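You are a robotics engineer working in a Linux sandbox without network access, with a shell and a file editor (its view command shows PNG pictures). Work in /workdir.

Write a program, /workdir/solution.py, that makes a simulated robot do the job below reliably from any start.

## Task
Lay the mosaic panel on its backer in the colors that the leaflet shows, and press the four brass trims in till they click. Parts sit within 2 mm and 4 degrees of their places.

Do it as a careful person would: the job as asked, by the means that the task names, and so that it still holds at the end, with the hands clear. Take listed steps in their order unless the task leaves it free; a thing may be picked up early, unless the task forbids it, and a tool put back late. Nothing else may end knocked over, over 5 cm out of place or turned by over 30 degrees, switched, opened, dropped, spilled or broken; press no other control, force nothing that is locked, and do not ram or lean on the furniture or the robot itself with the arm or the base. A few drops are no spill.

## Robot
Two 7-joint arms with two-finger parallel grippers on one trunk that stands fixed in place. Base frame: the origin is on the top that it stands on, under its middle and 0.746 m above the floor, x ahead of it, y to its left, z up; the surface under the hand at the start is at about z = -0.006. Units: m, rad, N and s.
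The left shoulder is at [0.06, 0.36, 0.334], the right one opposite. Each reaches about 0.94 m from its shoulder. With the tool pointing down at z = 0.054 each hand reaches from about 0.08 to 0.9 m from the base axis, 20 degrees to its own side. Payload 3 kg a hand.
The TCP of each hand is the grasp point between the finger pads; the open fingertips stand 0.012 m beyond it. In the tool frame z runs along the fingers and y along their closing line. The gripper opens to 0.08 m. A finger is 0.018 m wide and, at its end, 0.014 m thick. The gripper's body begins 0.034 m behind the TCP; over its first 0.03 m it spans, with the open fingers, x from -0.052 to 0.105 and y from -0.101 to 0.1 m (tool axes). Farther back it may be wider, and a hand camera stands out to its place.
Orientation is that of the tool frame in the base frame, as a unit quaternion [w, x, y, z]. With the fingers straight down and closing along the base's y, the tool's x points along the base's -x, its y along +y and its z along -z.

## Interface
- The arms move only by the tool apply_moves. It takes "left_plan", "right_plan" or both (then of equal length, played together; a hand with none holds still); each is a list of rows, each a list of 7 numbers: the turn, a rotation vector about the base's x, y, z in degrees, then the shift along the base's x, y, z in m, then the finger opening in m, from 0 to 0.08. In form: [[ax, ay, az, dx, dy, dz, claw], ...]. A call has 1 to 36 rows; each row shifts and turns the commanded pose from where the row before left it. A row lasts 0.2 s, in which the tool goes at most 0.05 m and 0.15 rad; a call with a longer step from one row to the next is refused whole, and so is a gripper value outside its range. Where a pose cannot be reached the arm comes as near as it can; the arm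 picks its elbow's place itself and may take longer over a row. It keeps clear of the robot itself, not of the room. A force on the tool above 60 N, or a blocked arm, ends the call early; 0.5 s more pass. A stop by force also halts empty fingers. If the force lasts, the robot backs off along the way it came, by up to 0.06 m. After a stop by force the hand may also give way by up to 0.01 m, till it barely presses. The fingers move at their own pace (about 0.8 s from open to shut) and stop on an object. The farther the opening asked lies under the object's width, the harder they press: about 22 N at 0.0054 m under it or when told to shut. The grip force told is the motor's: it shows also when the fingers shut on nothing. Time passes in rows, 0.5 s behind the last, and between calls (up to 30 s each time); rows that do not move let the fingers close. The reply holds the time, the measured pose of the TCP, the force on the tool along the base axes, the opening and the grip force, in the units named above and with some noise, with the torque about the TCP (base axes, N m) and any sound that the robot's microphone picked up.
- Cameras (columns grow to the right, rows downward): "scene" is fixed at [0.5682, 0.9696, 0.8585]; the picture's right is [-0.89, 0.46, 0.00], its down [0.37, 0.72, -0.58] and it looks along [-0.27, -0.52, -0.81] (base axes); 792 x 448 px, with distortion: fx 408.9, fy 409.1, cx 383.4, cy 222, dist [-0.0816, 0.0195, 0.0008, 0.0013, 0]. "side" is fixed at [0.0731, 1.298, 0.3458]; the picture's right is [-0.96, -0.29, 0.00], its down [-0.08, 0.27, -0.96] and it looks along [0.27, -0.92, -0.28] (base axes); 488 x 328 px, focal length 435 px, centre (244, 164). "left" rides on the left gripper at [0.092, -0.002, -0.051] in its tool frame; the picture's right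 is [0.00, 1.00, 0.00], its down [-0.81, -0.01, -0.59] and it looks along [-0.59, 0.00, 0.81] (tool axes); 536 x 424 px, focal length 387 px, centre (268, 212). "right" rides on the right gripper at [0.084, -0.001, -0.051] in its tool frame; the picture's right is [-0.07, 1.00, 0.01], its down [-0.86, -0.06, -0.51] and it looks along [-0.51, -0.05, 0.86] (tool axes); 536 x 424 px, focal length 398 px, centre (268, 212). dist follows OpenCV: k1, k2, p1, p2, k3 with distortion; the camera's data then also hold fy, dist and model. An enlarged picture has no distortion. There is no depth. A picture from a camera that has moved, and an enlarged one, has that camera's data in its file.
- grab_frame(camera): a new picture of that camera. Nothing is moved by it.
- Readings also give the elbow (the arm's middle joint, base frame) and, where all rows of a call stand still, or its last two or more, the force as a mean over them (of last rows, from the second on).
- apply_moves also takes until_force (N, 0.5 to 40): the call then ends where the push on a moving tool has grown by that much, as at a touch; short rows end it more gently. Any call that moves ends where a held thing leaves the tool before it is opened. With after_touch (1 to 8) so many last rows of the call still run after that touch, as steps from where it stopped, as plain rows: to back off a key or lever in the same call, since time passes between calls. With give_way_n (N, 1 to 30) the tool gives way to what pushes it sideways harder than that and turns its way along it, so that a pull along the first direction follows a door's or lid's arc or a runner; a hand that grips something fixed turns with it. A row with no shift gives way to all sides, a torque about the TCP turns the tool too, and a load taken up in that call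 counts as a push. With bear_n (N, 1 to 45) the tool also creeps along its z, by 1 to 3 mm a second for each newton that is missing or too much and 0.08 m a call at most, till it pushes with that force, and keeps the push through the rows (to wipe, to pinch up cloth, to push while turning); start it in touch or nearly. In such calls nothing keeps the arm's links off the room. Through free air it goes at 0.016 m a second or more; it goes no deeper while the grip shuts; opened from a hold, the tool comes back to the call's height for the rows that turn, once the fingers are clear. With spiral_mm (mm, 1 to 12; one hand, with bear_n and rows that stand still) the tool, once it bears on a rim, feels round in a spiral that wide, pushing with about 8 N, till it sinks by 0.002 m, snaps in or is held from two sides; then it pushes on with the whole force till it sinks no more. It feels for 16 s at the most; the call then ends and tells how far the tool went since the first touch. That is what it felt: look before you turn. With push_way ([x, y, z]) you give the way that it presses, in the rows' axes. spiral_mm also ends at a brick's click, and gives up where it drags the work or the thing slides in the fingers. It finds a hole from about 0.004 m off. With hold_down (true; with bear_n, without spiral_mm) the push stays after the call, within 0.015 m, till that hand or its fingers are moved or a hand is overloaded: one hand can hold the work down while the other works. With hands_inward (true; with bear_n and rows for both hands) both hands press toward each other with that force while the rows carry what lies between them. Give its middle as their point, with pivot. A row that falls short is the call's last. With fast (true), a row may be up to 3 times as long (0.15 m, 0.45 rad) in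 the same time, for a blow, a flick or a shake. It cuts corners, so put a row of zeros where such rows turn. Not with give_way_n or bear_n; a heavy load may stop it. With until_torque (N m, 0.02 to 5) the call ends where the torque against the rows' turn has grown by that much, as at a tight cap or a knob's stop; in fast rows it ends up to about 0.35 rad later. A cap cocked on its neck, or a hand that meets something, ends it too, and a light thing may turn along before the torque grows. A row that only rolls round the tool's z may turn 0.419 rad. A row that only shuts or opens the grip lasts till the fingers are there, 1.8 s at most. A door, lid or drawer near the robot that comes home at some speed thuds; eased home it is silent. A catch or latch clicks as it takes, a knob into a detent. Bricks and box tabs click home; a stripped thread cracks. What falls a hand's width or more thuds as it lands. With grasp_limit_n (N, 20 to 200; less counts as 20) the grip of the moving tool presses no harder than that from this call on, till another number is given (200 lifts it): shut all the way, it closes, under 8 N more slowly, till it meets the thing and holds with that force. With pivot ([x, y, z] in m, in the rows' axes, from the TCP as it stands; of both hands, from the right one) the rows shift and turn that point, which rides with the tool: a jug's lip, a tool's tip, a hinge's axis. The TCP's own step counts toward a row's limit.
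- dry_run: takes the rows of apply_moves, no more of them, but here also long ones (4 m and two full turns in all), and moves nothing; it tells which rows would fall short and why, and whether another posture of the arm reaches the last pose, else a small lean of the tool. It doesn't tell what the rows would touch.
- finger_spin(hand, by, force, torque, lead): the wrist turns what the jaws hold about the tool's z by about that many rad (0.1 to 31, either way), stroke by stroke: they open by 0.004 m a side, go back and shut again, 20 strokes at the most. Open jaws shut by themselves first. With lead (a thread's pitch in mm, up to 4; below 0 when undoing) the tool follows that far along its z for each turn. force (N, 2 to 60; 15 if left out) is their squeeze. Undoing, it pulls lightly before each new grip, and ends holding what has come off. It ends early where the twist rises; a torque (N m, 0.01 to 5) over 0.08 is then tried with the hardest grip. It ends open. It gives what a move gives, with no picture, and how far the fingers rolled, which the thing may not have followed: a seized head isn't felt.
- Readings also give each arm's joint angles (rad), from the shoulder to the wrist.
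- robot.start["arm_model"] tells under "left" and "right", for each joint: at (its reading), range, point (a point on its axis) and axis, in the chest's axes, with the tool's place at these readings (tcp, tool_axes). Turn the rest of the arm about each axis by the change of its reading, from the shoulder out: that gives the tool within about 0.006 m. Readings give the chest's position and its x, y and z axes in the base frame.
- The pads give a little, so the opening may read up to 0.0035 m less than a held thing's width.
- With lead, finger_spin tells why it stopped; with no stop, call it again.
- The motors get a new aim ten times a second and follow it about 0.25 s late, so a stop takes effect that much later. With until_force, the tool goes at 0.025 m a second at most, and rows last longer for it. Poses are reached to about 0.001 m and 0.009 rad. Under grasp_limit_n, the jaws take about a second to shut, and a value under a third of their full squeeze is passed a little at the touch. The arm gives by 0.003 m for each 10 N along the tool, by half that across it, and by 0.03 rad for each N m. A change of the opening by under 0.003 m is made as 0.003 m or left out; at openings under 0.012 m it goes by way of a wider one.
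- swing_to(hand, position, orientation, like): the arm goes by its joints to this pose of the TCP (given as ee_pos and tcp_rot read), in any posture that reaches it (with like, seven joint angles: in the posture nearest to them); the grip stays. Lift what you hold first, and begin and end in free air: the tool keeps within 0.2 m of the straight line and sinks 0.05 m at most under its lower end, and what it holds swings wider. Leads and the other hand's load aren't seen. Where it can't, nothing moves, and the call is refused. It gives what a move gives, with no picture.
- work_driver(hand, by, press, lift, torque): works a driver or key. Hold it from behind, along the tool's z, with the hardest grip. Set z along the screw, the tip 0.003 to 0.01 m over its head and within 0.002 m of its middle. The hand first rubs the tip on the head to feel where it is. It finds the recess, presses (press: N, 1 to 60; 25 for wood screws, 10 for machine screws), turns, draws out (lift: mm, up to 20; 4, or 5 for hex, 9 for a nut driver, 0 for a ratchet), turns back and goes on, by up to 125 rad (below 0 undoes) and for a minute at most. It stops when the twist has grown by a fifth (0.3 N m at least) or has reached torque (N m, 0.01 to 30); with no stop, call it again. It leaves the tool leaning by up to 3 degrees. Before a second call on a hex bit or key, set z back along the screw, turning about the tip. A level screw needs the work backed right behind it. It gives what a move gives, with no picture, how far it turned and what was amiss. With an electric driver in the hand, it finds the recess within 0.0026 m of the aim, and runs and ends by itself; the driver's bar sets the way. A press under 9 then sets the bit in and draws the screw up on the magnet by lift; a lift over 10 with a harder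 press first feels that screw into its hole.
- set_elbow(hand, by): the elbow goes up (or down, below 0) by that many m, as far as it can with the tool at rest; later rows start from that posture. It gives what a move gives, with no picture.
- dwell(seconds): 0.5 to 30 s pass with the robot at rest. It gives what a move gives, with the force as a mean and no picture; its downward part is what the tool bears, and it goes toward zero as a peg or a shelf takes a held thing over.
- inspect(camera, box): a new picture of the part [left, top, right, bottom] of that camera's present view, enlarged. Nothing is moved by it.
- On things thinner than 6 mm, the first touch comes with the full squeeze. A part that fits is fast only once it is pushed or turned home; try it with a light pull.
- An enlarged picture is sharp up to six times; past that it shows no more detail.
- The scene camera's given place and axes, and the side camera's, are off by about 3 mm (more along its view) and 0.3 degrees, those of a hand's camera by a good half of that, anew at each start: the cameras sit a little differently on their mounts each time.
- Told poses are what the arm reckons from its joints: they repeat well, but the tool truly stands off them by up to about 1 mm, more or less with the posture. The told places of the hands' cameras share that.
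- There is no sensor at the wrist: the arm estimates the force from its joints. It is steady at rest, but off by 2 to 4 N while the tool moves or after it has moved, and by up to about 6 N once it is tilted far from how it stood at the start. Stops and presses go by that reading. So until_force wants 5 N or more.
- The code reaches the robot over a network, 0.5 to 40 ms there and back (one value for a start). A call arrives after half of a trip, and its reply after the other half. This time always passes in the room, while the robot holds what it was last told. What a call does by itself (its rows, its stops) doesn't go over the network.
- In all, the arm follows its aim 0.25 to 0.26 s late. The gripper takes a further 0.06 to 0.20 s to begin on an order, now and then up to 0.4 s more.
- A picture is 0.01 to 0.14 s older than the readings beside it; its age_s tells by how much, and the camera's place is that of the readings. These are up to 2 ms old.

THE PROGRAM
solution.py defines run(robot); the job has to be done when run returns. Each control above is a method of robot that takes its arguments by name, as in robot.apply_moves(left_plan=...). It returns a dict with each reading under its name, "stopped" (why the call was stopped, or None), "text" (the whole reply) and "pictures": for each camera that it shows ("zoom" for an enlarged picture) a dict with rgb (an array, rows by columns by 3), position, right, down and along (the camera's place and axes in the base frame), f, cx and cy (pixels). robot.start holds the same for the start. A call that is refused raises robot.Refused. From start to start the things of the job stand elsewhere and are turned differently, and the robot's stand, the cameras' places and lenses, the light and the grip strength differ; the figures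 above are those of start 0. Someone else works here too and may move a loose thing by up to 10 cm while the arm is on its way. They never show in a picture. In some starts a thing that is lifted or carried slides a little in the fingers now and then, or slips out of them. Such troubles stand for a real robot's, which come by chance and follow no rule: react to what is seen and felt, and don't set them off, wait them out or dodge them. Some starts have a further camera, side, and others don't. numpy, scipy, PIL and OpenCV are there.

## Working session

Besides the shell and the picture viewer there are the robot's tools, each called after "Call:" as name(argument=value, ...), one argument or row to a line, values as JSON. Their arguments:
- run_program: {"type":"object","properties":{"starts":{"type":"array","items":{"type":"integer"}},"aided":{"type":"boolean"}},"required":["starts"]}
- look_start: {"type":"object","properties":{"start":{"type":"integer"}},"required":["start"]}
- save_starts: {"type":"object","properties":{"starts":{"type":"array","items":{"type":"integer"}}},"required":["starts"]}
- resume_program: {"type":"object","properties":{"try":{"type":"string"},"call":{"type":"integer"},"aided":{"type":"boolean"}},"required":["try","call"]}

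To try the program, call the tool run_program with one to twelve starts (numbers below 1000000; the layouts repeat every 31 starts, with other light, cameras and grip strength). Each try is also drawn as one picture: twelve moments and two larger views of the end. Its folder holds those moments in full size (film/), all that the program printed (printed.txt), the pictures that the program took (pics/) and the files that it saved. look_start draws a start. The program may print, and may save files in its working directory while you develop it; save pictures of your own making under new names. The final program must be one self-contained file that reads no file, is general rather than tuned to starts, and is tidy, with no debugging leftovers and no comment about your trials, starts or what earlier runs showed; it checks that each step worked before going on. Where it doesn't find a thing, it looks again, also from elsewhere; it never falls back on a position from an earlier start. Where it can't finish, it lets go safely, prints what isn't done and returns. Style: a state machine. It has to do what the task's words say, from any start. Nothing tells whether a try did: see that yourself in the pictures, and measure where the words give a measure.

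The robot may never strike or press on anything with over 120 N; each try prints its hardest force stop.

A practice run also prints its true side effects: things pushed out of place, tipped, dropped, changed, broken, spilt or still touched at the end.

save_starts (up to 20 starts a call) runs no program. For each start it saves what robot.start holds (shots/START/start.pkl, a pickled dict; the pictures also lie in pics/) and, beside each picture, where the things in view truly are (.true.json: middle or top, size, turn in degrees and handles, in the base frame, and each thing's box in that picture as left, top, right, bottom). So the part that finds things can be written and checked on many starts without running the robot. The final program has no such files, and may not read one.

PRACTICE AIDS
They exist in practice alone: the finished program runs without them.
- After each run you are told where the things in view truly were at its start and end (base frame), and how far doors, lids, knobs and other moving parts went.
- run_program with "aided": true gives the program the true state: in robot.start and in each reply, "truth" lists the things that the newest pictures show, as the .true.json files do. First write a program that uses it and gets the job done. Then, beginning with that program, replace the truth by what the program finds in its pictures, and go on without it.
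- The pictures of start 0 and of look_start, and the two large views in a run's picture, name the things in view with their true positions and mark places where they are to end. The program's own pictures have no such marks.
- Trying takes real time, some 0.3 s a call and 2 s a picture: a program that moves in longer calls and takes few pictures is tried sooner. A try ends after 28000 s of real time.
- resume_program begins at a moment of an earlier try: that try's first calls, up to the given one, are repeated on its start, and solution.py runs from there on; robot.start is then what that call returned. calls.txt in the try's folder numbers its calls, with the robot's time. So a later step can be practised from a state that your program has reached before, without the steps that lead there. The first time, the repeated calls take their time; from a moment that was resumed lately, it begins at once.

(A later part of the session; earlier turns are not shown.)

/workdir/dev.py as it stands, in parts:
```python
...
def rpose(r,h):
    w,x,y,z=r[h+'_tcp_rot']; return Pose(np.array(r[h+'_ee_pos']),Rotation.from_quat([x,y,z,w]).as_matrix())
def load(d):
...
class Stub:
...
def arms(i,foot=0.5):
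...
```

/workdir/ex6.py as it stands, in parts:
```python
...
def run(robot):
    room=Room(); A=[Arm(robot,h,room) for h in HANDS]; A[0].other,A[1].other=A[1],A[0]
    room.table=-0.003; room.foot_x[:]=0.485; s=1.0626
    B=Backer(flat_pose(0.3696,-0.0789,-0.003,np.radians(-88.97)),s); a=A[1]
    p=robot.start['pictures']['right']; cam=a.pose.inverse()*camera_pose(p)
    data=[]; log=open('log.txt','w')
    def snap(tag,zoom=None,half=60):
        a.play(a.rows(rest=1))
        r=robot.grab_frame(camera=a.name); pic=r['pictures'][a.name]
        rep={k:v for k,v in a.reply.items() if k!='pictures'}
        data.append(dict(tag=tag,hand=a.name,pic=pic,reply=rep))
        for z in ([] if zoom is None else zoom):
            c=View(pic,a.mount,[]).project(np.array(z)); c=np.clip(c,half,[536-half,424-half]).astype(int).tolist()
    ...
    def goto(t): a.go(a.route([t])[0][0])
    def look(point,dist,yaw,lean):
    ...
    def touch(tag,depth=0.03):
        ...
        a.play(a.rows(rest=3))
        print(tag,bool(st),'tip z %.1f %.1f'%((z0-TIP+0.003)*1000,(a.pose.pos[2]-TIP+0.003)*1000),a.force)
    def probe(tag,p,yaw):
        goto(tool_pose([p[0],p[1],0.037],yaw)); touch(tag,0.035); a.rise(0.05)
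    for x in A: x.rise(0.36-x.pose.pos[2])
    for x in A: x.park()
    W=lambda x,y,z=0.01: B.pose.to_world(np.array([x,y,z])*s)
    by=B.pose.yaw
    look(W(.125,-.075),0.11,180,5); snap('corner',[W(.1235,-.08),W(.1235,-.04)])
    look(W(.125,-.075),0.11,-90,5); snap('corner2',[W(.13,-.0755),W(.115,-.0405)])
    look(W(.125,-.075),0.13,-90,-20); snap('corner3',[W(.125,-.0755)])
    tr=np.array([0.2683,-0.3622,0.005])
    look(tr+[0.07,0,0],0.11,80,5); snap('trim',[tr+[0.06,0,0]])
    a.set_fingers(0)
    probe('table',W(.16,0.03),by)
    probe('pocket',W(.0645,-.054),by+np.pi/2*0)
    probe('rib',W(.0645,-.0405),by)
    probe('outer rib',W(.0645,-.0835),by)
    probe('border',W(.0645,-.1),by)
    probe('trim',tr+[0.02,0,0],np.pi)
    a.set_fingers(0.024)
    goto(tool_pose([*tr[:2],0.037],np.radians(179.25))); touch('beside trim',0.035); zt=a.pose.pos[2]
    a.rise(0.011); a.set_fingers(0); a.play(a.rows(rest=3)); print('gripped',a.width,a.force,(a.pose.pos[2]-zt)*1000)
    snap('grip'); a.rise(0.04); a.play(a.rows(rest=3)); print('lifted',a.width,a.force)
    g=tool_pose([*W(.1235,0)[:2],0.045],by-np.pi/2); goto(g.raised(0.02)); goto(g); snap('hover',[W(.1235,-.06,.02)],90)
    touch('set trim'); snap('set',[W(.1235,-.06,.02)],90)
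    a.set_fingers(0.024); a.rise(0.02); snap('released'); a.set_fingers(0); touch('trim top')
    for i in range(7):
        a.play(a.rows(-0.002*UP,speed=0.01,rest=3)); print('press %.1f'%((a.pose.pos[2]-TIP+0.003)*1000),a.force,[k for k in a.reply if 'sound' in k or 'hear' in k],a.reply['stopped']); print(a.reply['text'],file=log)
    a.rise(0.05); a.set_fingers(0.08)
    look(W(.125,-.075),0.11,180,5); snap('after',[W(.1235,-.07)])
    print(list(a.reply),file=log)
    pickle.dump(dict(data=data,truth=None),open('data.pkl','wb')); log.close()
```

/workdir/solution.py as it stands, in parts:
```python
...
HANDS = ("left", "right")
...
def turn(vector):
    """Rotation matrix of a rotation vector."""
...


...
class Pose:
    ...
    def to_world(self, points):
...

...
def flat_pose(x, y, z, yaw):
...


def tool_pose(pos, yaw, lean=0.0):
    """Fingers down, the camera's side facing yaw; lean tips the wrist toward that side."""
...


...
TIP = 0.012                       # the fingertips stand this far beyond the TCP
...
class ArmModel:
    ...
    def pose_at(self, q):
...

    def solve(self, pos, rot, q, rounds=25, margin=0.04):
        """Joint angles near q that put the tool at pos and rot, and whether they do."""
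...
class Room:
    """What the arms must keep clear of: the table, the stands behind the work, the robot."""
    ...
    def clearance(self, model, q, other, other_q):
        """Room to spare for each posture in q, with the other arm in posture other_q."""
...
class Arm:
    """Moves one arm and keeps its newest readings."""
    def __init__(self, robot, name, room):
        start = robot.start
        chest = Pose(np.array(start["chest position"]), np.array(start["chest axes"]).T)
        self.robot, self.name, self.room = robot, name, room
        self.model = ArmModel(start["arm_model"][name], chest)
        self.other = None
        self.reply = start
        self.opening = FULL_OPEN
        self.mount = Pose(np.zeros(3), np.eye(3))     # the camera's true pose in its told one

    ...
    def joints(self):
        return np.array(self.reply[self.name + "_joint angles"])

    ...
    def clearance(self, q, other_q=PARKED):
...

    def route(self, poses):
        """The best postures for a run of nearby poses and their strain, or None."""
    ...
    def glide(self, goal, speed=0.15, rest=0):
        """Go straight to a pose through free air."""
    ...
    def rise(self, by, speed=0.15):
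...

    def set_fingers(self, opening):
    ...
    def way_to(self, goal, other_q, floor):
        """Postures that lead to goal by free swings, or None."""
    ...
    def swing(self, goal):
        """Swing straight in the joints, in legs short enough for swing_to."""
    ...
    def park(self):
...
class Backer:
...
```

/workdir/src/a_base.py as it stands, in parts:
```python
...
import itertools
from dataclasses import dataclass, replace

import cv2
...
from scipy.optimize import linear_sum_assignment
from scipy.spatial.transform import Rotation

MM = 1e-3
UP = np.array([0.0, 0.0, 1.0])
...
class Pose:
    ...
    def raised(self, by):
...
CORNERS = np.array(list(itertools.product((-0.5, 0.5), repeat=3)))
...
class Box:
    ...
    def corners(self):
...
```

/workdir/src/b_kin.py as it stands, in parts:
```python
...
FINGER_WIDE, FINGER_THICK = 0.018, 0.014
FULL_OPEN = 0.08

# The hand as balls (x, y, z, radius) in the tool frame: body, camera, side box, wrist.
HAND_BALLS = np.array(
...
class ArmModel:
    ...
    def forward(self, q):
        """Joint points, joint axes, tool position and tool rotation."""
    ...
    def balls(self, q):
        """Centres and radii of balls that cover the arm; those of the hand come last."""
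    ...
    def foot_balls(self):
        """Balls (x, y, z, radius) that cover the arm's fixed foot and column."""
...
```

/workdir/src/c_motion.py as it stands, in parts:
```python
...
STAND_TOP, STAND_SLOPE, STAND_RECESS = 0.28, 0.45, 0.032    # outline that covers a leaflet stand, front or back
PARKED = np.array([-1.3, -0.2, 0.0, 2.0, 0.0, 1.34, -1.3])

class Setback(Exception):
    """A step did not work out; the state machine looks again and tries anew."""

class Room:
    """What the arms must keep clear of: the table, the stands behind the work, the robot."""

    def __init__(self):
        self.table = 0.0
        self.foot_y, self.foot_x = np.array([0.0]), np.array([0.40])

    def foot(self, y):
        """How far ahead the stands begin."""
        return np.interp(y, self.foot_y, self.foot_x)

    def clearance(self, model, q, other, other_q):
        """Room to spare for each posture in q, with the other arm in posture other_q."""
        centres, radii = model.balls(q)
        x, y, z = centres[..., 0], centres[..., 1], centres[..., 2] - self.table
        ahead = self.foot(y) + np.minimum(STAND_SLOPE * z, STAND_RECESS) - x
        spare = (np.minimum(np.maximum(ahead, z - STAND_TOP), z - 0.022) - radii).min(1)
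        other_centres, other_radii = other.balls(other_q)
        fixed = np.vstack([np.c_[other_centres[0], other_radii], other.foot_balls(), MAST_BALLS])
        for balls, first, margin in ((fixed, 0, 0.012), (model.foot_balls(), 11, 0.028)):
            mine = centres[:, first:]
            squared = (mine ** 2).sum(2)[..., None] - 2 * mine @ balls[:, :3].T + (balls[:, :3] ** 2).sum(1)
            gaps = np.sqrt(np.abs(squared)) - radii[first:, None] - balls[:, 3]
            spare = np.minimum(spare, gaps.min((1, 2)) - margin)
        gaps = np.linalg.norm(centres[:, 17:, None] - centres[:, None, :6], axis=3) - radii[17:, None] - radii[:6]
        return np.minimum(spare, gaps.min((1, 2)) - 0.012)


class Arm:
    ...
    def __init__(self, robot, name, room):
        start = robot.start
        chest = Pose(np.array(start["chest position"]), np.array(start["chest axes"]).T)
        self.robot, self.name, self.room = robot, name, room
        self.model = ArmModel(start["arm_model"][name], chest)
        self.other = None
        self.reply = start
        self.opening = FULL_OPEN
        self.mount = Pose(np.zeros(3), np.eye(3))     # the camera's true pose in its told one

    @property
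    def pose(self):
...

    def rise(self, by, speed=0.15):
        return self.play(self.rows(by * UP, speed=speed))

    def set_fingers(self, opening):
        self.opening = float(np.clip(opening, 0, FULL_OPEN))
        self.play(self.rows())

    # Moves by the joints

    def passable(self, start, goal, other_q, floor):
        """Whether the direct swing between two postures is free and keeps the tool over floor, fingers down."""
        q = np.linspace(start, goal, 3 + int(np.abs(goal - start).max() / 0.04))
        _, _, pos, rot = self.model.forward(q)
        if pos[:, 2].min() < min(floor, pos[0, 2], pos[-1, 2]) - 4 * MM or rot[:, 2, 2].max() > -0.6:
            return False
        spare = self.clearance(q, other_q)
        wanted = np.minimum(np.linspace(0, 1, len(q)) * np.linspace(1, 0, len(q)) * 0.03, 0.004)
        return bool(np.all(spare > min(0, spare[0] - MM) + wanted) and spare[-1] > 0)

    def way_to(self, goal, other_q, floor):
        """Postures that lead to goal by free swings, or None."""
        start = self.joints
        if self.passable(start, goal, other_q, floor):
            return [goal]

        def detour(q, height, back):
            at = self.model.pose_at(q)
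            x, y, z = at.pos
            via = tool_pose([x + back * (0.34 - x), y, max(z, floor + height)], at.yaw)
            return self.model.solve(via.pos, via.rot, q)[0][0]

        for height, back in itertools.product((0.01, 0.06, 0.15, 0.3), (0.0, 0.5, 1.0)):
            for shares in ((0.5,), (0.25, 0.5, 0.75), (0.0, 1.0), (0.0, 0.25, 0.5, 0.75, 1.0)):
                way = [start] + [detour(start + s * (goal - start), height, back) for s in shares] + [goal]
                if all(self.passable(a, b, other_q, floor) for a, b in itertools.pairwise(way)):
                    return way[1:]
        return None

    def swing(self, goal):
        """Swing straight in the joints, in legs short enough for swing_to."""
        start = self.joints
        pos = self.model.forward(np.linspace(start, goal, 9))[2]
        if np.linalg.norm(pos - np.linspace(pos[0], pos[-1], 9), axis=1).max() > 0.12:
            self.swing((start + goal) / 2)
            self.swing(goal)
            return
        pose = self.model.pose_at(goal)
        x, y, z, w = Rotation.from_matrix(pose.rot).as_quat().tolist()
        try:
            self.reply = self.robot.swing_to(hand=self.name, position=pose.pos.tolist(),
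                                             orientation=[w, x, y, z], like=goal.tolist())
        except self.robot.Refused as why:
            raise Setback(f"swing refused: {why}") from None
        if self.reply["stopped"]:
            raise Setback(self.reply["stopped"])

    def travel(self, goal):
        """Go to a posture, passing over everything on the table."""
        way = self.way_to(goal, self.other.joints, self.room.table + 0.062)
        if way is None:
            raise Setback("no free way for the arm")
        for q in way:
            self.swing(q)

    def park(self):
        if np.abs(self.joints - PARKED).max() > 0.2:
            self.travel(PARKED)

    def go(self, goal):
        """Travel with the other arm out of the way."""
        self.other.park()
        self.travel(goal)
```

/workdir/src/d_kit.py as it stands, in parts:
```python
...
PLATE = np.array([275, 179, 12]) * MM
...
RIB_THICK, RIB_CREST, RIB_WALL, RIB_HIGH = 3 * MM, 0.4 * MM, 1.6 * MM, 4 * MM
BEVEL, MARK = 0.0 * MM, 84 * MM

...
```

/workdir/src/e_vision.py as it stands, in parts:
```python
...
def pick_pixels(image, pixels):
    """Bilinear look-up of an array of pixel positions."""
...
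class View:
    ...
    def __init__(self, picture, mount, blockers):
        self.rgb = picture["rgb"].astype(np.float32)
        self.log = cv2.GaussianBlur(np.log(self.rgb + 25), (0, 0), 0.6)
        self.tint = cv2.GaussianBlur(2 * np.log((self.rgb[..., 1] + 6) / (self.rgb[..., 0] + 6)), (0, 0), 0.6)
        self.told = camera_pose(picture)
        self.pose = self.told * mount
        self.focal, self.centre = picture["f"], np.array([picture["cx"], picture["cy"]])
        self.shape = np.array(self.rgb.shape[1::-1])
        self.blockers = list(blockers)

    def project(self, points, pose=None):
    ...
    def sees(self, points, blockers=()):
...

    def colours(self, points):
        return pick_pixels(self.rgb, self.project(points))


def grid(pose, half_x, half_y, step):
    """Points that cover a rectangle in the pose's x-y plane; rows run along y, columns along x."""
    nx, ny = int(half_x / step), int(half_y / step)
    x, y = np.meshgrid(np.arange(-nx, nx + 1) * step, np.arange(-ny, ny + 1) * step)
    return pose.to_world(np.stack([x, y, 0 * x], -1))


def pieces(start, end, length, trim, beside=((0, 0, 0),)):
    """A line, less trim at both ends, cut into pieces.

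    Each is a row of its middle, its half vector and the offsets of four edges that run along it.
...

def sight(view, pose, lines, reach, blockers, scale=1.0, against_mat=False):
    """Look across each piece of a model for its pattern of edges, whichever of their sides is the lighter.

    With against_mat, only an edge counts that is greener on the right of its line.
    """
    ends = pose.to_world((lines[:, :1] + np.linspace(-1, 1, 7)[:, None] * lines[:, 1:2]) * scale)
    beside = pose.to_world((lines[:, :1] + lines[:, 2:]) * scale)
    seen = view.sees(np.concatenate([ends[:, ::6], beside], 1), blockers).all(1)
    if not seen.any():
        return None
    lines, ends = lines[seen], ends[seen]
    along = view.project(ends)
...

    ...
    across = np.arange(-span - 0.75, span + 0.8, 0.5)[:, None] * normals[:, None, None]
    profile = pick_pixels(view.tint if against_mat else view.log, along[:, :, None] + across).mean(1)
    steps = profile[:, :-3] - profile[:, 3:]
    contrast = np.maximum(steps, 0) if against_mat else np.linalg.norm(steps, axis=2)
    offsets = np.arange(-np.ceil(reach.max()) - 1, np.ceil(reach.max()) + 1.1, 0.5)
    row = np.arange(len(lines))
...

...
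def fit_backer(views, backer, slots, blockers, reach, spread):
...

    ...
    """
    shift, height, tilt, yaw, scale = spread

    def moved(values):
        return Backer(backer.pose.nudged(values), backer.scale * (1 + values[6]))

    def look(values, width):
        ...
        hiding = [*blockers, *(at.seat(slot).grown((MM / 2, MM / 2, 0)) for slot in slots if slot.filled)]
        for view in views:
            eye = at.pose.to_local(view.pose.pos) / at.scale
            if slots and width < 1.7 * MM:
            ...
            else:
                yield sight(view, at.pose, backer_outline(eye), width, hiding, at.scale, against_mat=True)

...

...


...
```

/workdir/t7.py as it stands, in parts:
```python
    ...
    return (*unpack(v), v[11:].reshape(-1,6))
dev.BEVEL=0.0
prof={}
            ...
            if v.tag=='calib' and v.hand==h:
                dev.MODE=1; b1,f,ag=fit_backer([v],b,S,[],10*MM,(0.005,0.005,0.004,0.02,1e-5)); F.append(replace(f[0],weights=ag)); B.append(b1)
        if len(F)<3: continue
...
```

```bash
cd /workdir && python - <<'E'
s=open('src/e_vision.py').read()
s=s.replace('''        self.tint = cv2.GaussianBlur(2 * np.log((self.rgb[..., 1] + 6) / (self.rgb[..., 0] + 6)), (0, 0), 0.6)
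''','')
s=s.replace('''    def colours(self, points):
        return pick_pixels(self.rgb, self.project(points))
''','''    def colours(self, points):
        return pick_pixels(self.rgb, self.project(points))

    def usual_colour(self, points, blockers=()):
        """The median colour of those of the points that are in sight, or None."""
        seen = self.sees(points, blockers)
        return np.median(self.colours(points)[seen], 0) + 1 if seen.sum() > 8 else None

    def greenness(self, points):
        """A picture of how much greener each pixel is than the points, in light and shade alike."""
        grey = self.usual_colour(points)
        rgb = self.rgb / (128 if grey is None else grey)
        return cv2.GaussianBlur(4 * (rgb[..., 1] - rgb[..., 0]), (0, 0), 0.6)
''')
s=s.replace("scale=1.0, against_mat=False):","scale=1.0, greenness=None):").replace("With against_mat, only","With greenness, only")
s=s.replace("view.tint if against_mat else view.log","view.log if greenness is None else greenness")
s=s.replace("np.maximum(steps, 0) if against_mat else np.linalg.norm(steps, axis=2)","np.linalg.norm(steps, axis=2) if greenness is None else np.maximum(steps, 0)")
s=s.replace("        for view in views:\n            eye","        for view, green in zip(views, greenness):\n            eye").replace("at.scale, against_mat=True)","at.scale, green)")
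s=s.replace("    shift, height, tilt, yaw, scale = spread\n","    shift, height, tilt, yaw, scale = spread\n    face = grid(backer.pose.raised(PLATE[2]), *PLATE[:2] * backer.scale / 2, 4 * MM)\n    greenness = [view.greenness(face) for view in views]\n")
open('src/e_vision.py','w').write(s)
E
sed -i 's/fit_backer(\[v\],b,S,/fit_backer([v],b,[],/' t7.py; python t7.py;  sed -i 's/^dev.BEVEL=0.0$/dev.BEVEL=0.0005/' t7.py; python t7.py | head -10
```

```text
7_start7 l scale err 1.02% [-0.3  1.   0.2] [ 2.1  2.2 -0.7] [-2.1  2.4 -1.2] [0.28 0.34 0.43 1.68 0.51 0.37]
7_start7 r scale err 0.38% [-0.6  0.2  1.4] [-0.6  1.6 -4.4] [ 0.9 -0.2  0.4] [0.15 0.16 0.07 0.55 0.32 0.51]
8_start0 l scale err 0.57% [-0.2  0.3  1.4] [ 1.5  2.6 -0. ] [ 1.7 -2.7 -0.8] [0.07 0.15 0.29 0.59 0.31 0.23]
_start10 l scale err 0.27% [-0.  -0.6  2.2] [3.4 3.6 1.9] [0.7 1.5 1.9] [0.09 0.19 0.11 0.53 0.25 0.25]
_start10 r scale err -0.05% [-0.6 -0.2  1. ] [-0.2 -0.2 -4.8] [-0.8  2.4 -1.3] [0.13 0.12 0.06 0.47 0.27 0.26]
8_start2 l scale err 0.26% [0.6 0.5 0.5] [ 0.8  1.6 -3.7] [ 2.6  1.1 -2.4] [0.06 0.15 0.11 0.67 0.5  0.06]
8_start4 l scale err 0.42% [-0.3  1.   0.9] [ 0.2  1.  -0.9] [0.3 1.7 2.1] [0.2  0.24 0.18 0.8  0.52 0.11]
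8_start4 r scale err 0.50% [-0.2  1.2  2.9] [-3.   2.  -4.1] [ 0.7  2.  -1.3] [0.19 0.23 0.34 0.49 0.44 0.39]
8_start9 l scale err 0.34% [-0.2  0.6  0.4] [ 1.9  1.5 -1.9] [-0.1 -0.1 -1.4] [0.09 0.11 0.02 0.34 0.26 0.08]
8_start9 r scale err 0.13% [-0.3  0.3  1.1] [ 0.1 -2.1 -3.1] [-0.7  0.8  0.3] [0.13 0.18 0.17 0.83 0.3  0.23]
(0, np.float64(-131.5), 1) 541 [-0.11  0.26  0.51]
(0, np.float64(-115.5), 1) 535 [0.24 0.43 0.6 ]
(0, np.float64(-63.5), -1) 24 [-0.3  -0.1  -0.04]
(0, np.float64(-63.5), 1) 90 [0.26 0.49 0.65]
(0, np.float64(-38.5), -1) 60 [-0.32 -0.2  -0.06]
(0, np.float64(-38.5), 1) 147 [0.16 0.41 0.67]
(0, np.float64(-13.5), -1) 60 [-0.36 -0.22 -0.09]
(0, np.float64(-13.5), 1) 60 [0.41 0.78 1.06]
(0, np.float64(13.5), -1) 78 [-0.44 -0.26 -0.07]
(0, np.float64(13.5), 1) 60 [0.4  0.85 1.13]
(0, np.float64(38.5), -1) 59 [-0.57 -0.3  -0.03]
(0, np.float64(38.5), 1) 27 [0.42 0.57 0.71]
(0, np.float64(63.5), -1) 168 [-0.6  -0.33 -0.11]
(0, np.float64(115.5), -1) 478 [-0.51 -0.3  -0.09]
(0, np.float64(131.5), -1) 366 [-0.63 -0.35 -0.14]
(1, np.float64(-83.5), -1) 251 [-0.18 -0.    0.2 ]
(1, np.float64(-83.5), 1) 984 [-0.09  0.25  0.42]
(1, np.float64(-67.5), -1) 241 [-0.25  0.02  0.24]
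(1, np.float64(-67.5), 1) 921 [0.18 0.29 0.47]
(1, np.float64(-40.5), -1) 258 [-0.48  0.    0.23]
(1, np.float64(-40.5), 1) 621 [0.19 0.29 0.41]
(1, np.float64(-13.5), -1) 258 [-0.57 -0.02  0.39]
(1, np.float64(-13.5), 1) 73 [0.17 0.28 0.33]
(1, np.float64(13.5), -1) 256 [-0.72 -0.31  0.26]
(1, np.float64(40.5), -1) 982 [-0.26  0.22  0.43]
(1, np.float64(67.5), -1) 1077 [-0.37  0.18  0.45]
(1, np.float64(83.5), -1) 1238 [-0.44  0.24  0.55]
7_start7 l scale err 1.01% [-0.2  0.7 -0.4] [2.3 1.9 0.5] [-2.   1.8 -0.9] [0.22 0.43 0.46 1.99 0.54 0.33]
7_start7 r scale err 0.38% [-0.5  0.   0.8] [-0.6  1.2 -3.2] [ 1.1 -0.6  0.6] [0.08 0.07 0.09 0.25 0.15 0.46]
8_start0 l scale err 0.54% [-0.2  0.1  1. ] [1.4 2.5 0.8] [ 2.2 -2.9 -0.7] [0.11 0.1  0.32 0.3  0.24 0.24]
_start10 l scale err 0.25% [-0.  -0.8  1.8] [3.4 3.4 2.9] [0.7 1.3 1.9] [0.07 0.11 0.12 0.27 0.2  0.21]
_start10 r scale err -0.06% [-0.5 -0.4  0.5] [-0.3 -0.4 -3.8] [-0.4  2.1 -1.1] [0.09 0.05 0.07 0.26 0.19 0.24]
8_start2 l scale err 0.25% [ 0.6  0.3 -0.1] [ 1.   1.3 -2.6] [ 2.6  0.7 -1.9] [0.06 0.12 0.09 0.47 0.46 0.05]
8_start4 l scale err 0.41% [-0.3  0.8  0.3] [0.2 0.7 0.2] [0.8 1.3 2.5] [0.13 0.2  0.16 0.62 0.45 0.12]
8_start4 r scale err 0.50% [-0.1  1.   2.3] [-2.8  1.8 -2.9] [ 1.2  1.4 -0.8] [0.16 0.22 0.33 0.5  0.38 0.38]
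8_start9 l scale err 0.30% [-0.2  0.4 -0.2] [ 2.   1.1 -0.6] [ 0.1 -0.5 -1.2] [0.05 0.04 0.05 0.04 0.12 0.14]
8_start9 r scale err 0.10% [-0.3  0.1  0.4] [ 0.2 -2.4 -1.9] [-0.2  0.3  0.6] [0.06 0.11 0.19 0.49 0.22 0.21]
```

```bash
cd /workdir && sed -i 's/^BEVEL, MARK = 0.0 \* MM/BEVEL, MARK = 0.5 * MM/' src/d_kit.py && python - <<'E'
s=open('ex6.py').read()
a=s.index("    look(W(.125,-.075),0.11,180,5); snap('corner'"); b=s.index("    a.set_fingers(0.024)\n    goto")
s=s[:a]+"    tr=np.array([0.3325,-0.4221,0.005])\n"+s[b:]
s=s.replace('np.radians(179.25)','np.radians(163)')
s=s.replace("    print(list(a.reply),file=log)","""    for (x,y,yaw),(sx,sy),dep in (((0.385,-0.306,-51),(.0895,.027),0.003),((0.319,-0.271,-83),(-.0895,0.),0.004)):
        a.set_fingers(0.034); goto(tool_pose([x,y,0.075],np.radians(yaw+180))); snap('tile')
        goto(tool_pose([x,y,0.03],np.radians(yaw+180))); touch('beside tile',0.03); zt=a.pose.pos[2]
        a.rise(0.0106-dep); a.set_fingers(0); print('gripped',a.width,a.force,a.reply['right_grasp_force'],10.6-(a.pose.pos[2]-zt)*1000); zg=a.pose.pos[2]-zt
        snap('grip'); a.rise(0.04); print('lifted',a.width)
        g=tool_pose([*W(sx,sy)[:2],0.047],by+np.pi); goto(g); snap('hover')
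        a.glide(tool_pose([*W(sx,sy)[:2],-0.003+0.0234+0.0012+TIP],by+np.pi),0.03); a.set_fingers(0.032); snap('rel'); a.set_fingers(0); print('wiped',a.width); a.rise(0.005); touch('tile top'); a.rise(0.05); a.set_fingers(0.08); snap('check')
    print(list(a.reply),file=log)""")
open('ex6.py','w').write(s)
E
cat > mock.py <<'E'
from dev import *
class Mock:
    class Refused(Exception): pass
    def __init__(s,i):
        s.start=Stub(i).start; s.r=dict(s.start); s.m={a.name:a.model for a in arms(i)}
    def put(s,h,q):
        p=s.m[h].pose_at(q); x,y,z,w=Rotation.from_matrix(p.rot).as_quat(); s.r=dict(s.r)
        s.r.update({h+'_joint angles':q,h+'_ee_pos':p.pos,h+'_tcp_rot':[w,x,y,z],'stopped':None}); return s.r
    def swing_to(s,hand,like,**k): return s.put(hand,np.array(like))
    def apply_moves(s,**k):
        h='left' if 'left_plan' in k else 'right'; q=np.array(s.r[h+'_joint angles'])
        for r in k[h+'_plan']:
            p=s.m[h].pose_at(q); g=p.pos+r[3:6]; g[2]=max(g[2],0.01); q=s.m[h].solve(g,turn(np.radians(r[:3]))@p.rot,q)[0][0]
        return s.put(h,q)
    def grab_frame(s,camera,**k): return dict(pictures={camera:s.start['pictures'][camera],'zoom':s.start['pictures'][camera]})
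    inspect=grab_frame
if __name__=='__main__':
    exec(open(sys.argv[1]).read()); import os; os.chdir('/tmp'); run(Mock(int(sys.argv[2])))
E
python mock.py ex6.py 7 | tail -3; cat src/*.py ex6.py > solution.py
```

```text
lifted 0.0799
wiped 0.0799
tile top False tip z 1.0 1.0 [0. 0. 0.]
```

Call:
run_program(
  starts=[7],
  aided=true,
)

```text
start 7: the program crashed; ended at 31 s after 20 calls; force stops 0; side effects: mosaic short trim1 is still touched; picture: runs/015_start7/film.png
truly, at the start (base frame, m): ribbed backer middle [0.37, -0.079, 0.006], turned -89.0 degrees; long white tile middle [0.381, 0.155, 0.002], turned -81.0 degrees; short black tile middle [0.319, -0.271, 0.002], turned -83.0 degrees; medium brown tile middle [0.441, -0.3, 0.002], turned -92.0 degrees; medium green tile middle [0.387, 0.279, 0.002], turned 80.0 degrees; long brown tile middle [0.189, 0.102, 0.002], turned -89.0 degrees; short white tile middle [0.385, -0.306, 0.002], turned -51.0 degrees; short brown tile middle [0.266, -0.3, 0.002], turned -73.0 degrees; medium white tile middle [0.229, 0.275, 0.002], turned -71.0 degrees; long black tile middle [0.453, 0.137, 0.002], turned -85.0 degrees; long green tile middle [0.235, 0.155, 0.002], turned -83.0 degrees; medium black tile middle [0.307, 0.128, 0.002], turned 78.0 degrees; short brown tile middle [0.135, -0.244, 0.002], turned -82.0 degrees; medium brown tile middle [0.309, 0.286, 0.002], turned -92.0 degrees; short green tile middle [0.081, 0.177, 0.002], turned -88.0 degrees; long white tile middle [0.436, 0.279, 0.002], turned -94.0 degrees
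truly, at the end (base frame, m): ribbed backer middle [0.37, -0.079, 0.006], turned -89.0 degrees; long white tile middle [0.381, 0.155, 0.002], turned -81.0 degrees; short black tile middle [0.319, -0.271, 0.002], turned -83.0 degrees; medium brown tile middle [0.441, -0.3, 0.002], turned -92.0 degrees; medium green tile middle [0.387, 0.279, 0.002], turned 80.0 degrees; long brown tile middle [0.189, 0.102, 0.002], turned -89.0 degrees; short white tile middle [0.385, -0.306, 0.002], turned -51.0 degrees; short brown tile middle [0.266, -0.3, 0.002], turned -73.0 degrees; medium white tile middle [0.229, 0.275, 0.002], turned -71.0 degrees; long black tile middle [0.453, 0.137, 0.002], turned -85.0 degrees; long green tile middle [0.235, 0.155, 0.002], turned -83.0 degrees; medium black tile middle [0.307, 0.128, 0.002], turned 78.0 degrees; short brown tile middle [0.135, -0.244, 0.002], turned -82.0 degrees; medium brown tile middle [0.309, 0.286, 0.002], turned -92.0 degrees; short green tile middle [0.081, 0.177, 0.002], turned -88.0 degrees; long white tile middle [0.436, 0.279, 0.002], turned -94.0 degrees
beside trim True tip z 0.4 0.4 [ 0.25 -1.07  0.96]
gripped 0.0112 [ 0.77 -0.52  0.71] 11.299999999999999
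lifted 0.0112 [0.07 0.9  0.89]
Traceback (most recent call last):
  File "solution.py", line 889, in run
    g=tool_pose([*W(.1235,0)[:2],0.045],by-np.pi/2); goto(g.raised(0.02)); goto(g); snap('hover',[W(.1235,-.06,.02)],90)
                                                     ~~~~^^^^^^^^^^^^^^^^
  File "solution.py", line 870, in goto
    def goto(t): a.go(a.route([t])[0][0])
                 ~~~~^^^^^^^^^^^^^^^^^^^^
  File "solution.py", line 423, in go
    self.travel(goal)
    ~~~~~~~~~~~^^^^^^
  File "solution.py", line 414, in travel
    self.swing(q)
    ~~~~~~~~~~^^^
  File "solution.py", line 404, in swing
    raise Setback(f"swing refused: {why}") from None
<run_path>.Setback: swing refused: it found no way there; nothing moved
```

```bash
cd /workdir && cat > ex7.py <<'E'
import pickle
def run(robot):
    room=Room(); A=[Arm(robot,h,room) for h in HANDS]; A[0].other,A[1].other=A[1],A[0]
    room.table=-0.003; room.foot_x[:]=0.485; a=A[1]
    for x in A: x.rise(0.36-x.pose.pos[2])
    for x in A: x.park()
    log=[]; orig=robot.swing_to
    class R:
        Refused=robot.Refused
        def apply_moves(s,**k): return robot.apply_moves(**k)
        def swing_to(s,**k):
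            q0=a.joints; t0=a.reply['time_s']
            try: r=orig(**k)
            except robot.Refused as e:
                log.append((q0,np.array(k['like']),None,str(e),0)); raise
            log.append((q0,np.array(k['like']),np.array(r['right_joint angles']),r['stopped'],r['time_s']-t0)); return r
    a.robot=R(); rng=np.random.default_rng(2); n=0; bad={}
    while n<170:
        r=rng.uniform(0.21,0.40); b=rng.uniform(-0.3,1.3)
        t=tool_pose([0.06+r*np.cos(b),-0.36+r*np.sin(b),rng.choice([0.05,0.06,0.09])],rng.uniform(0,7))
        ro=a.route([t])
        if not ro: continue
        n+=1
        way=a.way_to(ro[0][0],a.other.joints,0.055)
        if way is None: log.append((a.joints,ro[0][0],None,'noway',0)); continue
        for q in way:
            try: a.swing(q)
            except Setback as e:
                bad[str(e)]=bad.get(str(e),0)+1
                for qq in np.linspace(a.joints,q,7)[1:]:
                    try: a.swing(qq)
                    except Setback: pass
                break
        if n%3==0: a.rise(-0.005)
    print(bad)
    pickle.dump(log,open('log.pkl','wb'))
E
cat src/*.py ex7.py > solution.py
```

```text
(no output)
```

Call:
run_program(
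  starts=[7],
  aided=true,
)

```text
start 7: the program ran to its end; ended at 916 s after 304 calls; force stops 0; side effects: none; picture: runs/016_start7/film.png
truly, at the start (base frame, m): ribbed backer middle [0.37, -0.079, 0.006], turned -89.0 degrees; long white tile middle [0.381, 0.155, 0.002], turned -81.0 degrees; short black tile middle [0.319, -0.271, 0.002], turned -83.0 degrees; medium brown tile middle [0.441, -0.3, 0.002], turned -92.0 degrees; medium green tile middle [0.387, 0.279, 0.002], turned 80.0 degrees; long brown tile middle [0.189, 0.102, 0.002], turned -89.0 degrees; short white tile middle [0.385, -0.306, 0.002], turned -51.0 degrees; short brown tile middle [0.266, -0.3, 0.002], turned -73.0 degrees; medium white tile middle [0.229, 0.275, 0.002], turned -71.0 degrees; long black tile middle [0.453, 0.137, 0.002], turned -85.0 degrees; long green tile middle [0.235, 0.155, 0.002], turned -83.0 degrees; medium black tile middle [0.307, 0.128, 0.002], turned 78.0 degrees; short brown tile middle [0.135, -0.244, 0.002], turned -82.0 degrees; medium brown tile middle [0.309, 0.286, 0.002], turned -92.0 degrees; short green tile middle [0.081, 0.177, 0.002], turned -88.0 degrees; long white tile middle [0.436, 0.279, 0.002], turned -94.0 degrees
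truly, at the end (base frame, m): ribbed backer middle [0.37, -0.079, 0.006], turned -89.0 degrees; long white tile middle [0.381, 0.155, 0.002], turned -81.0 degrees; short black tile middle [0.319, -0.271, 0.002], turned -83.0 degrees; medium brown tile middle [0.441, -0.3, 0.002], turned -92.0 degrees; medium green tile middle [0.387, 0.279, 0.002], turned 80.0 degrees; long brown tile middle [0.189, 0.102, 0.002], turned -89.0 degrees; short white tile middle [0.385, -0.306, 0.002], turned -51.0 degrees; short brown tile middle [0.266, -0.3, 0.002], turned -73.0 degrees; medium white tile middle [0.229, 0.275, 0.002], turned -71.0 degrees; long black tile middle [0.453, 0.137, 0.002], turned -85.0 degrees; long green tile middle [0.235, 0.155, 0.002], turned -83.0 degrees; medium black tile middle [0.307, 0.128, 0.002], turned 78.0 degrees; short brown tile middle [0.135, -0.244, 0.002], turned -82.0 degrees; medium brown tile middle [0.309, 0.286, 0.002], turned -92.0 degrees; long white tile middle [0.436, 0.279, 0.002], turned -94.0 degrees; short brass trim middle [0.268, -0.362, 0.006], turned -91.0 degrees
{}
```

```bash
cd /workdir; cat > t12.py <<'E'
from dev import *
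A=arms(7,0.485); a=A[1]; a.room.table=-0.003; m=a.model
log=pickle.load(open(sorted(glob.glob('runs/*/log.pkl'))[-1],'rb'))
def parts(q):
    c,r=m.balls(q); fb=m.foot_balls()
    g1=np.linalg.norm(c[:,11:,None]-fb[:,:3],axis=3)-r[11:,None]-fb[:,3]
    g2=np.linalg.norm(c[:,17:,None]-c[:,None,:6],axis=3)-r[17:,None]-r[:6]
    return round(g1.min()*1000),round(g2.min()*1000),np.add(np.unravel_index(g1.argmin(),g1.shape),(0,11,0)),np.add(np.unravel_index(g2.argmin(),g2.shape),(0,17,0))
k=0
for q0,q1,q2,st,dt in log:
    Q=np.linspace(q0,q1,30); pos=m.forward(Q)[2]
    if st=='noway': print('NOWAY',q0.round(2),q1.round(2)); continue
    if q2 is None and k<=0: k=7; print('from',q0.round(2))
    if k>0: print('   ','REF' if q2 is None else 'ok ',q1.round(2),*parts(Q),pos[-1].round(3), '' if q2 is None else np.abs(q2-q1).max().round(2))
    k-=1
print(len(log))
E
python t12.py
```

```text
NOWAY [-1.25 -0.2  -0.05  2.   -0.01  1.34 -1.29] [-0.29  0.31  0.64  2.66  2.47 -0.3   0.34]
NOWAY [ 0.39  0.09  0.06  2.77 -0.    0.29 -1.26] [-0.88  0.17  0.89  2.73  2.71 -0.33  0.5 ]
NOWAY [ 1.66  0.32 -0.66  2.65 -2.44 -0.3   1.14] [-0.23  0.21  0.61  2.8   2.51 -0.2   1.48]
NOWAY [ 0.08  0.22  0.01  2.76  0.01  0.16 -0.06] [ 0.76  0.47 -0.98  2.7  -1.95 -0.42 -2.6 ]
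NOWAY [-0.57  0.37  0.59  2.6   2.43 -0.31  0.36] [ 0.49  0.15  0.    2.91 -0.    0.07  1.93]
NOWAY [-0.57  0.37  0.59  2.6   2.43 -0.31  0.36] [ 0.38 -0.07 -0.    3.    0.    0.21 -3.01]
NOWAY [-0.84  0.16  1.02  2.77  2.69 -0.32 -1.19] [ 0.29  0.15 -0.    2.84 -0.    0.15 -3.19]
251
```

```bash
cd /workdir && tail -4 runs/015_start7/calls.txt; cat > ex8.py <<'E'
def run(robot):
    np.set_printoptions(precision=3,suppress=True,linewidth=200)
    print([k for k in robot.start])
    if 'arm_model' not in robot.start: robot.start['arm_model']=AM
    room=Room(); A=[Arm(robot,h,room) for h in HANDS]; A[0].other,A[1].other=A[1],A[0]
    room.table=-0.003; room.foot_x[:]=0.485; a=A[1]; s=1.0626
    B=Backer(flat_pose(0.3696,-0.0789,-0.003,np.radians(-88.97)),s); by=B.pose.yaw
    W=lambda x,y,z=0.01: B.pose.to_world(np.array([x,y,z])*s)
    g=tool_pose([*W(.1235,0)[:2],0.065],by-np.pi/2)
    way=a.way_to(a.route([g])[0][0],a.other.joints,0.059)
    print(a.joints,a.pose.pos)
    for q in way: print('way',q,a.model.pose_at(q).pos,np.degrees(a.model.pose_at(q).tilt))
    for q in way:
        try: a.swing(q); print('ok')
        except Setback as e:
            for qq in np.linspace(a.joints,q,9)[1:]:
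                try: a.swing(qq); print('  ok',qq,a.joints,a.pose.pos)
                except Setback: print('  REF',qq,a.model.pose_at(qq).pos,a.clearance(qq))
E
python - <<'E'
import pickle
s=pickle.load(open('/workdir/shots/7/start.pkl','rb'))
open('/workdir/am.py','w').write('AM='+repr(s['arm_model'])+'\n')
E
cat src/*.py am.py ex8.py > solution.py
```

```text
16 28.2 s grab_frame
17 29.1 s apply_moves
18 30.4 s apply_moves
19 31.2 s swing_to
```

Call:
resume_program(
  try="015_start7",
  call=19,
  aided=true,
)

```text
start 7: the program ran to its end; ended at 41 s after 10 calls; force stops 0; side effects: mosaic short trim1 is still touched; picture: runs/017_start7/film.png
truly, at the start (base frame, m): ribbed backer middle [0.37, -0.079, 0.006], turned -89.0 degrees; long white tile middle [0.381, 0.155, 0.002], turned -81.0 degrees; short black tile middle [0.319, -0.271, 0.002], turned -83.0 degrees; medium brown tile middle [0.441, -0.3, 0.002], turned -92.0 degrees; medium green tile middle [0.387, 0.279, 0.002], turned 80.0 degrees; long brown tile middle [0.189, 0.102, 0.002], turned -89.0 degrees; short white tile middle [0.385, -0.306, 0.002], turned -51.0 degrees; short brown tile middle [0.266, -0.3, 0.002], turned -73.0 degrees; medium white tile middle [0.229, 0.275, 0.002], turned -71.0 degrees; long black tile middle [0.453, 0.137, 0.002], turned -85.0 degrees; long green tile middle [0.235, 0.155, 0.002], turned -83.0 degrees; medium black tile middle [0.307, 0.128, 0.002], turned 78.0 degrees; short brown tile middle [0.135, -0.244, 0.002], turned -82.0 degrees; medium brown tile middle [0.309, 0.286, 0.002], turned -92.0 degrees; short green tile middle [0.081, 0.177, 0.002], turned -88.0 degrees; long white tile middle [0.436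, 0.279, 0.002], turned -94.0 degrees
truly, at the end (base frame, m): ribbed backer middle [0.37, -0.079, 0.006], turned -89.0 degrees; long white tile middle [0.381, 0.155, 0.002], turned -81.0 degrees; short black tile middle [0.319, -0.271, 0.002], turned -83.0 degrees; medium brown tile middle [0.441, -0.3, 0.002], turned -92.0 degrees; medium green tile middle [0.387, 0.279, 0.002], turned 80.0 degrees; long brown tile middle [0.189, 0.102, 0.002], turned -89.0 degrees; short white tile middle [0.385, -0.306, 0.002], turned -51.0 degrees; short brown tile middle [0.266, -0.3, 0.002], turned -73.0 degrees; medium white tile middle [0.229, 0.275, 0.002], turned -71.0 degrees; long black tile middle [0.453, 0.137, 0.002], turned -85.0 degrees; long green tile middle [0.235, 0.155, 0.002], turned -83.0 degrees; medium black tile middle [0.307, 0.128, 0.002], turned 78.0 degrees; short brown tile middle [0.135, -0.244, 0.002], turned -82.0 degrees; medium brown tile middle [0.309, 0.286, 0.002], turned -92.0 degrees; short green tile middle [0.081, 0.177, 0.002], turned -88.0 degrees; long white tile middle [0.436, 0.279, 0.002], turned -94.0 degrees
['stopped', 'text', 'time_s', 'left_ee_pos', 'left_tcp_rot', 'left_ft_force', 'left_torque', 'left_gripper_width', 'left_grasp_force', 'left_joint angles', 'left_elbow', 'right_ee_pos', 'right_tcp_rot', 'right_ft_force', 'right_torque', 'right_gripper_width', 'right_grasp_force', 'right_joint angles', 'right_elbow', 'chest position', 'chest axes', 'truth', 'pictures', 'arm_model']
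[ 0.62   0.442 -1.07   2.676 -2.105 -0.454  2.044] [ 0.332 -0.422  0.069]
way [-0.17  -0.047  0.37   2.813  0.047  0.373  0.305] [ 0.426 -0.29   0.119] 0.004863132912317904
way [ 0.448  0.114 -0.     2.874 -0.     0.154  0.43 ] [ 0.372 -0.21   0.065] 0.0
  ok [ 0.521  0.381 -0.89   2.693 -1.836 -0.351  1.827] [ 0.513  0.38  -0.88   2.683 -1.868 -0.349  1.859] [ 0.375 -0.393  0.059]
  ok [ 0.422  0.32  -0.71   2.71  -1.567 -0.247  1.609] [ 0.412  0.316 -0.702  2.71  -1.571 -0.243  1.611] [ 0.411 -0.37   0.06 ]
  ok [ 0.324  0.259 -0.53   2.727 -1.298 -0.144  1.392] [ 0.337  0.257 -0.543  2.737 -1.255 -0.152  1.349] [ 0.44  -0.354  0.067]
  ok [ 0.225  0.197 -0.35   2.744 -1.029 -0.04   1.174] [ 0.18   0.195 -0.307  2.74  -1.051 -0.031  1.192] [ 0.457 -0.342  0.078]
  ok [ 0.126  0.136 -0.17   2.761 -0.76   0.063  0.957] [ 0.063  0.134 -0.112  2.758 -0.775  0.07   0.965] [ 0.463 -0.331  0.09 ]
  ok [ 0.027  0.075  0.01   2.778 -0.491  0.167  0.74 ] [ 0.005  0.075  0.03   2.777 -0.506  0.169  0.752] [ 0.459 -0.32   0.102]
  ok [-0.071  0.014  0.19   2.796 -0.222  0.27   0.522] [ 0.005  0.012  0.115  2.796 -0.23   0.271  0.531] [ 0.447 -0.306  0.112]
  ok [-0.17  -0.047  0.37   2.813  0.047  0.373  0.305] [ 0.045 -0.045  0.148  2.812  0.012  0.375  0.333] [ 0.426 -0.29   0.119]
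ok
```

```bash
cd /workdir && python - <<'E'
s=open('src/c_motion.py').read()
a=s.index('    # Moves by the joints'); b=s.index('    def park(self)')
s=s[:a]+'''    # Moves by the joints

    def passable(self, start, goal):
        """Whether the direct swing between two postures is free and passes over all that lies on the table."""
        q = np.linspace(start, goal, 3 + int(np.abs(goal - start).max() / 0.05))
        _, _, pos, rot = self.model.forward(q)
        low_points = np.vstack([FINGER_TIPS, *([self.load.corners()] if self.load else [])])
        lowest = pos[:, 2] + (rot[:, 2] @ low_points.T).min(1)
        share = np.linspace(0, 1, len(q))
        from_ends = np.linalg.norm(pos[:, None] - pos[[0, -1]], axis=2) + 0.05 * np.linalg.norm(
            rot[:, None, :, 0] - rot[[0, -1], :, 0], axis=2)
        floor = np.minimum(self.room.table + PASSING_HEIGHT, (lowest[[0, -1]] - 3 * MM + 0.3 * from_ends).min(1))
        if np.any(lowest < floor) or rot[:, 2, 2].max() > -0.6:
            return False
        spare = self.clearance(q, self.other.joints)
        return bool(np.all(spare > min(0, spare[0] - MM) + np.minimum(0.03 * share * (1 - share), 0.004)))

    def way_to(self, goal):
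        """Postures that lead to goal by free swings: the shortest way through a net of random ones."""
        start, chance = self.joints, np.random.default_rng(0)
        if self.passable(start, goal):
            return [goal]
        for spread in (0.02, 0.06, 0.12, 0.2):
            q = start + np.clip(chance.uniform(-0.2, 1.2, (60, 1)), 0, 1) * (goal - start)
            _, _, pos, rot = self.model.forward(q)
            pos += chance.normal(0, spread, pos.shape)
            level = self.room.table + PASSING_HEIGHT + 0.03
            pos[:, 2] = level + np.abs(pos[:, 2] - level)
            upright = np.array([tool_pose(UP, Pose(UP, facing).yaw).rot for facing in rot])
            q, reached = self.model.solve(pos, upright, q)
            nodes = np.vstack([start, goal, q[reached & (self.clearance(q, self.other.joints) > 0.005)]])
            way = shortest_way(nodes, self.passable)
            if way is not None:
                return way
        raise Setback("there is no free way for the arm")

    def swing(self, goal, splits=0):
        """Swing straight in the joints, in legs short enough for swing_to."""
        start, pose = self.joints, self.model.pose_at(goal)
        pos = self.model.forward(np.linspace(start, goal, 9))[2]
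        if np.linalg.norm(pos - np.linspace(pos[0], pos[-1], 9), axis=1).max() < 0.12:
            x, y, z, w = Rotation.from_matrix(pose.rot).as_quat().tolist()
            with suppress(self.robot.Refused):
                self.reply = self.robot.swing_to(hand=self.name, position=pose.pos.tolist(),
                                                 orientation=[w, x, y, z], like=goal.tolist())
                if self.reply["stopped"]:
                    raise Setback(self.reply["stopped"])
                return
        if splits > 3:
            self.glide(pose)
        else:
            self.swing((start + goal) / 2, splits + 1)
            self.swing(goal, splits + 1)

    def travel(self, goal):
        for q in self.way_to(goal):
            self.swing(q)

'''+s[b:]
s=s.replace('''class Room:''','''def shortest_way(nodes, passable):
    """The postures on the quickest way from the first node to the second, or None."""
    cost = np.abs(nodes[:, None] - nodes).max(2) + 0.6
    verdict = cache(lambda a, b: passable(nodes[a], nodes[b]))
    while True:
        distance, before = dijkstra(cost, indices=0, return_predecessors=True)
        if np.isinf(distance[1]):
            return None
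        way = [1]
        while way[0] != 0:
            way.insert(0, int(before[way[0]]))
        blocked = next((leg for leg in itertools.pairwise(way) if not verdict(*leg)), None)
        if blocked is None:
            return nodes[way[1:]]
        cost[blocked] = np.inf


class Room:''')
s=s.replace("        self.opening = FULL_OPEN\n","        self.opening = FULL_OPEN\n        self.load = None                              # the held part as a box in the tool frame\n",1)
s=s.replace("PARKED = np","PASSING_HEIGHT = 0.038                                      # over the table: clears the finished panel\nPARKED = np")
open('src/c_motion.py','w').write(s)
s=open('src/b_kin.py').read()
s=s.replace("FULL_OPEN = 0.08\n","FULL_OPEN = 0.08\nFINGER_TIPS = CORNERS * [FINGER_WIDE, FULL_OPEN + 2 * FINGER_THICK, 2 * TIP]\n")
open('src/b_kin.py','w').write(s)
s=open('src/a_base.py').read()
s=s.replace("from dataclasses import dataclass, replace\n","from contextlib import suppress\nfrom dataclasses import dataclass, replace\nfrom functools import cache\n").replace("from scipy.spatial","from scipy.sparse.csgraph import dijkstra\nfrom scipy.spatial")
open('src/a_base.py','w').write(s)
E
cat > t13.py <<'E'
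from dev import *
A=arms(7,0.485); a=A[1]; a.room.table=-0.003; m=a.model
log=pickle.load(open(sorted(glob.glob('runs/*/log.pkl'))[-1],'rb'))
A[0].reply={'left_joint angles':PARKED}
for q0,q1,q2,st,dt in log:
    if st=='noway':
        a.reply={'right_joint angles':q0}; t=time.time()
        try: w=a.way_to(q1); print(len(w),np.abs(np.diff(np.vstack([q0,w]),axis=0)).max(1).sum().round(2),np.abs(q1-q0).max().round(2),time.time()-t)
        except Setback: print('none',time.time()-t)
rng=np.random.default_rng(3); q=PARKED; n=0; res=[]
while n<150:
    r=rng.uniform(0.21,0.5); b=rng.uniform(-0.9,1.3)
    ro=a.route([tool_pose([0.06+r*np.cos(b),-0.36+r*np.sin(b),rng.choice([0.05,0.06,0.09])],rng.uniform(0,7))])
    if not ro: continue
    n+=1; a.reply={'right_joint angles':q}; t=time.time()
    try: w=a.way_to(ro[0][0]); q=ro[0][0]; res.append((len(w),time.time()-t))
    except Setback: print('none',q,ro[0][0],time.time()-t)
res=np.array(res); print(np.bincount(res[:,0].astype(int)),np.sort(res[:,1])[-8:])
E
python t13.py;  cat src/*.py ex6.py > solution.py
```

```text
3 4.25 2.48 2.9208526611328125
2 2.82 2.71 0.07489681243896484
2 4.96 4.96 0.05545759201049805
3 2.8 2.54 0.10770702362060547
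2 2.66 2.43 0.03683018684387207
2 3.42 3.37 0.06397676467895508
2 2.82 2.69 0.0460505485534668
[ 0 78 52 18  2] [1.3617 1.3744 1.4018 1.5941 1.6457 1.7731 2.1651 2.301 ]
```

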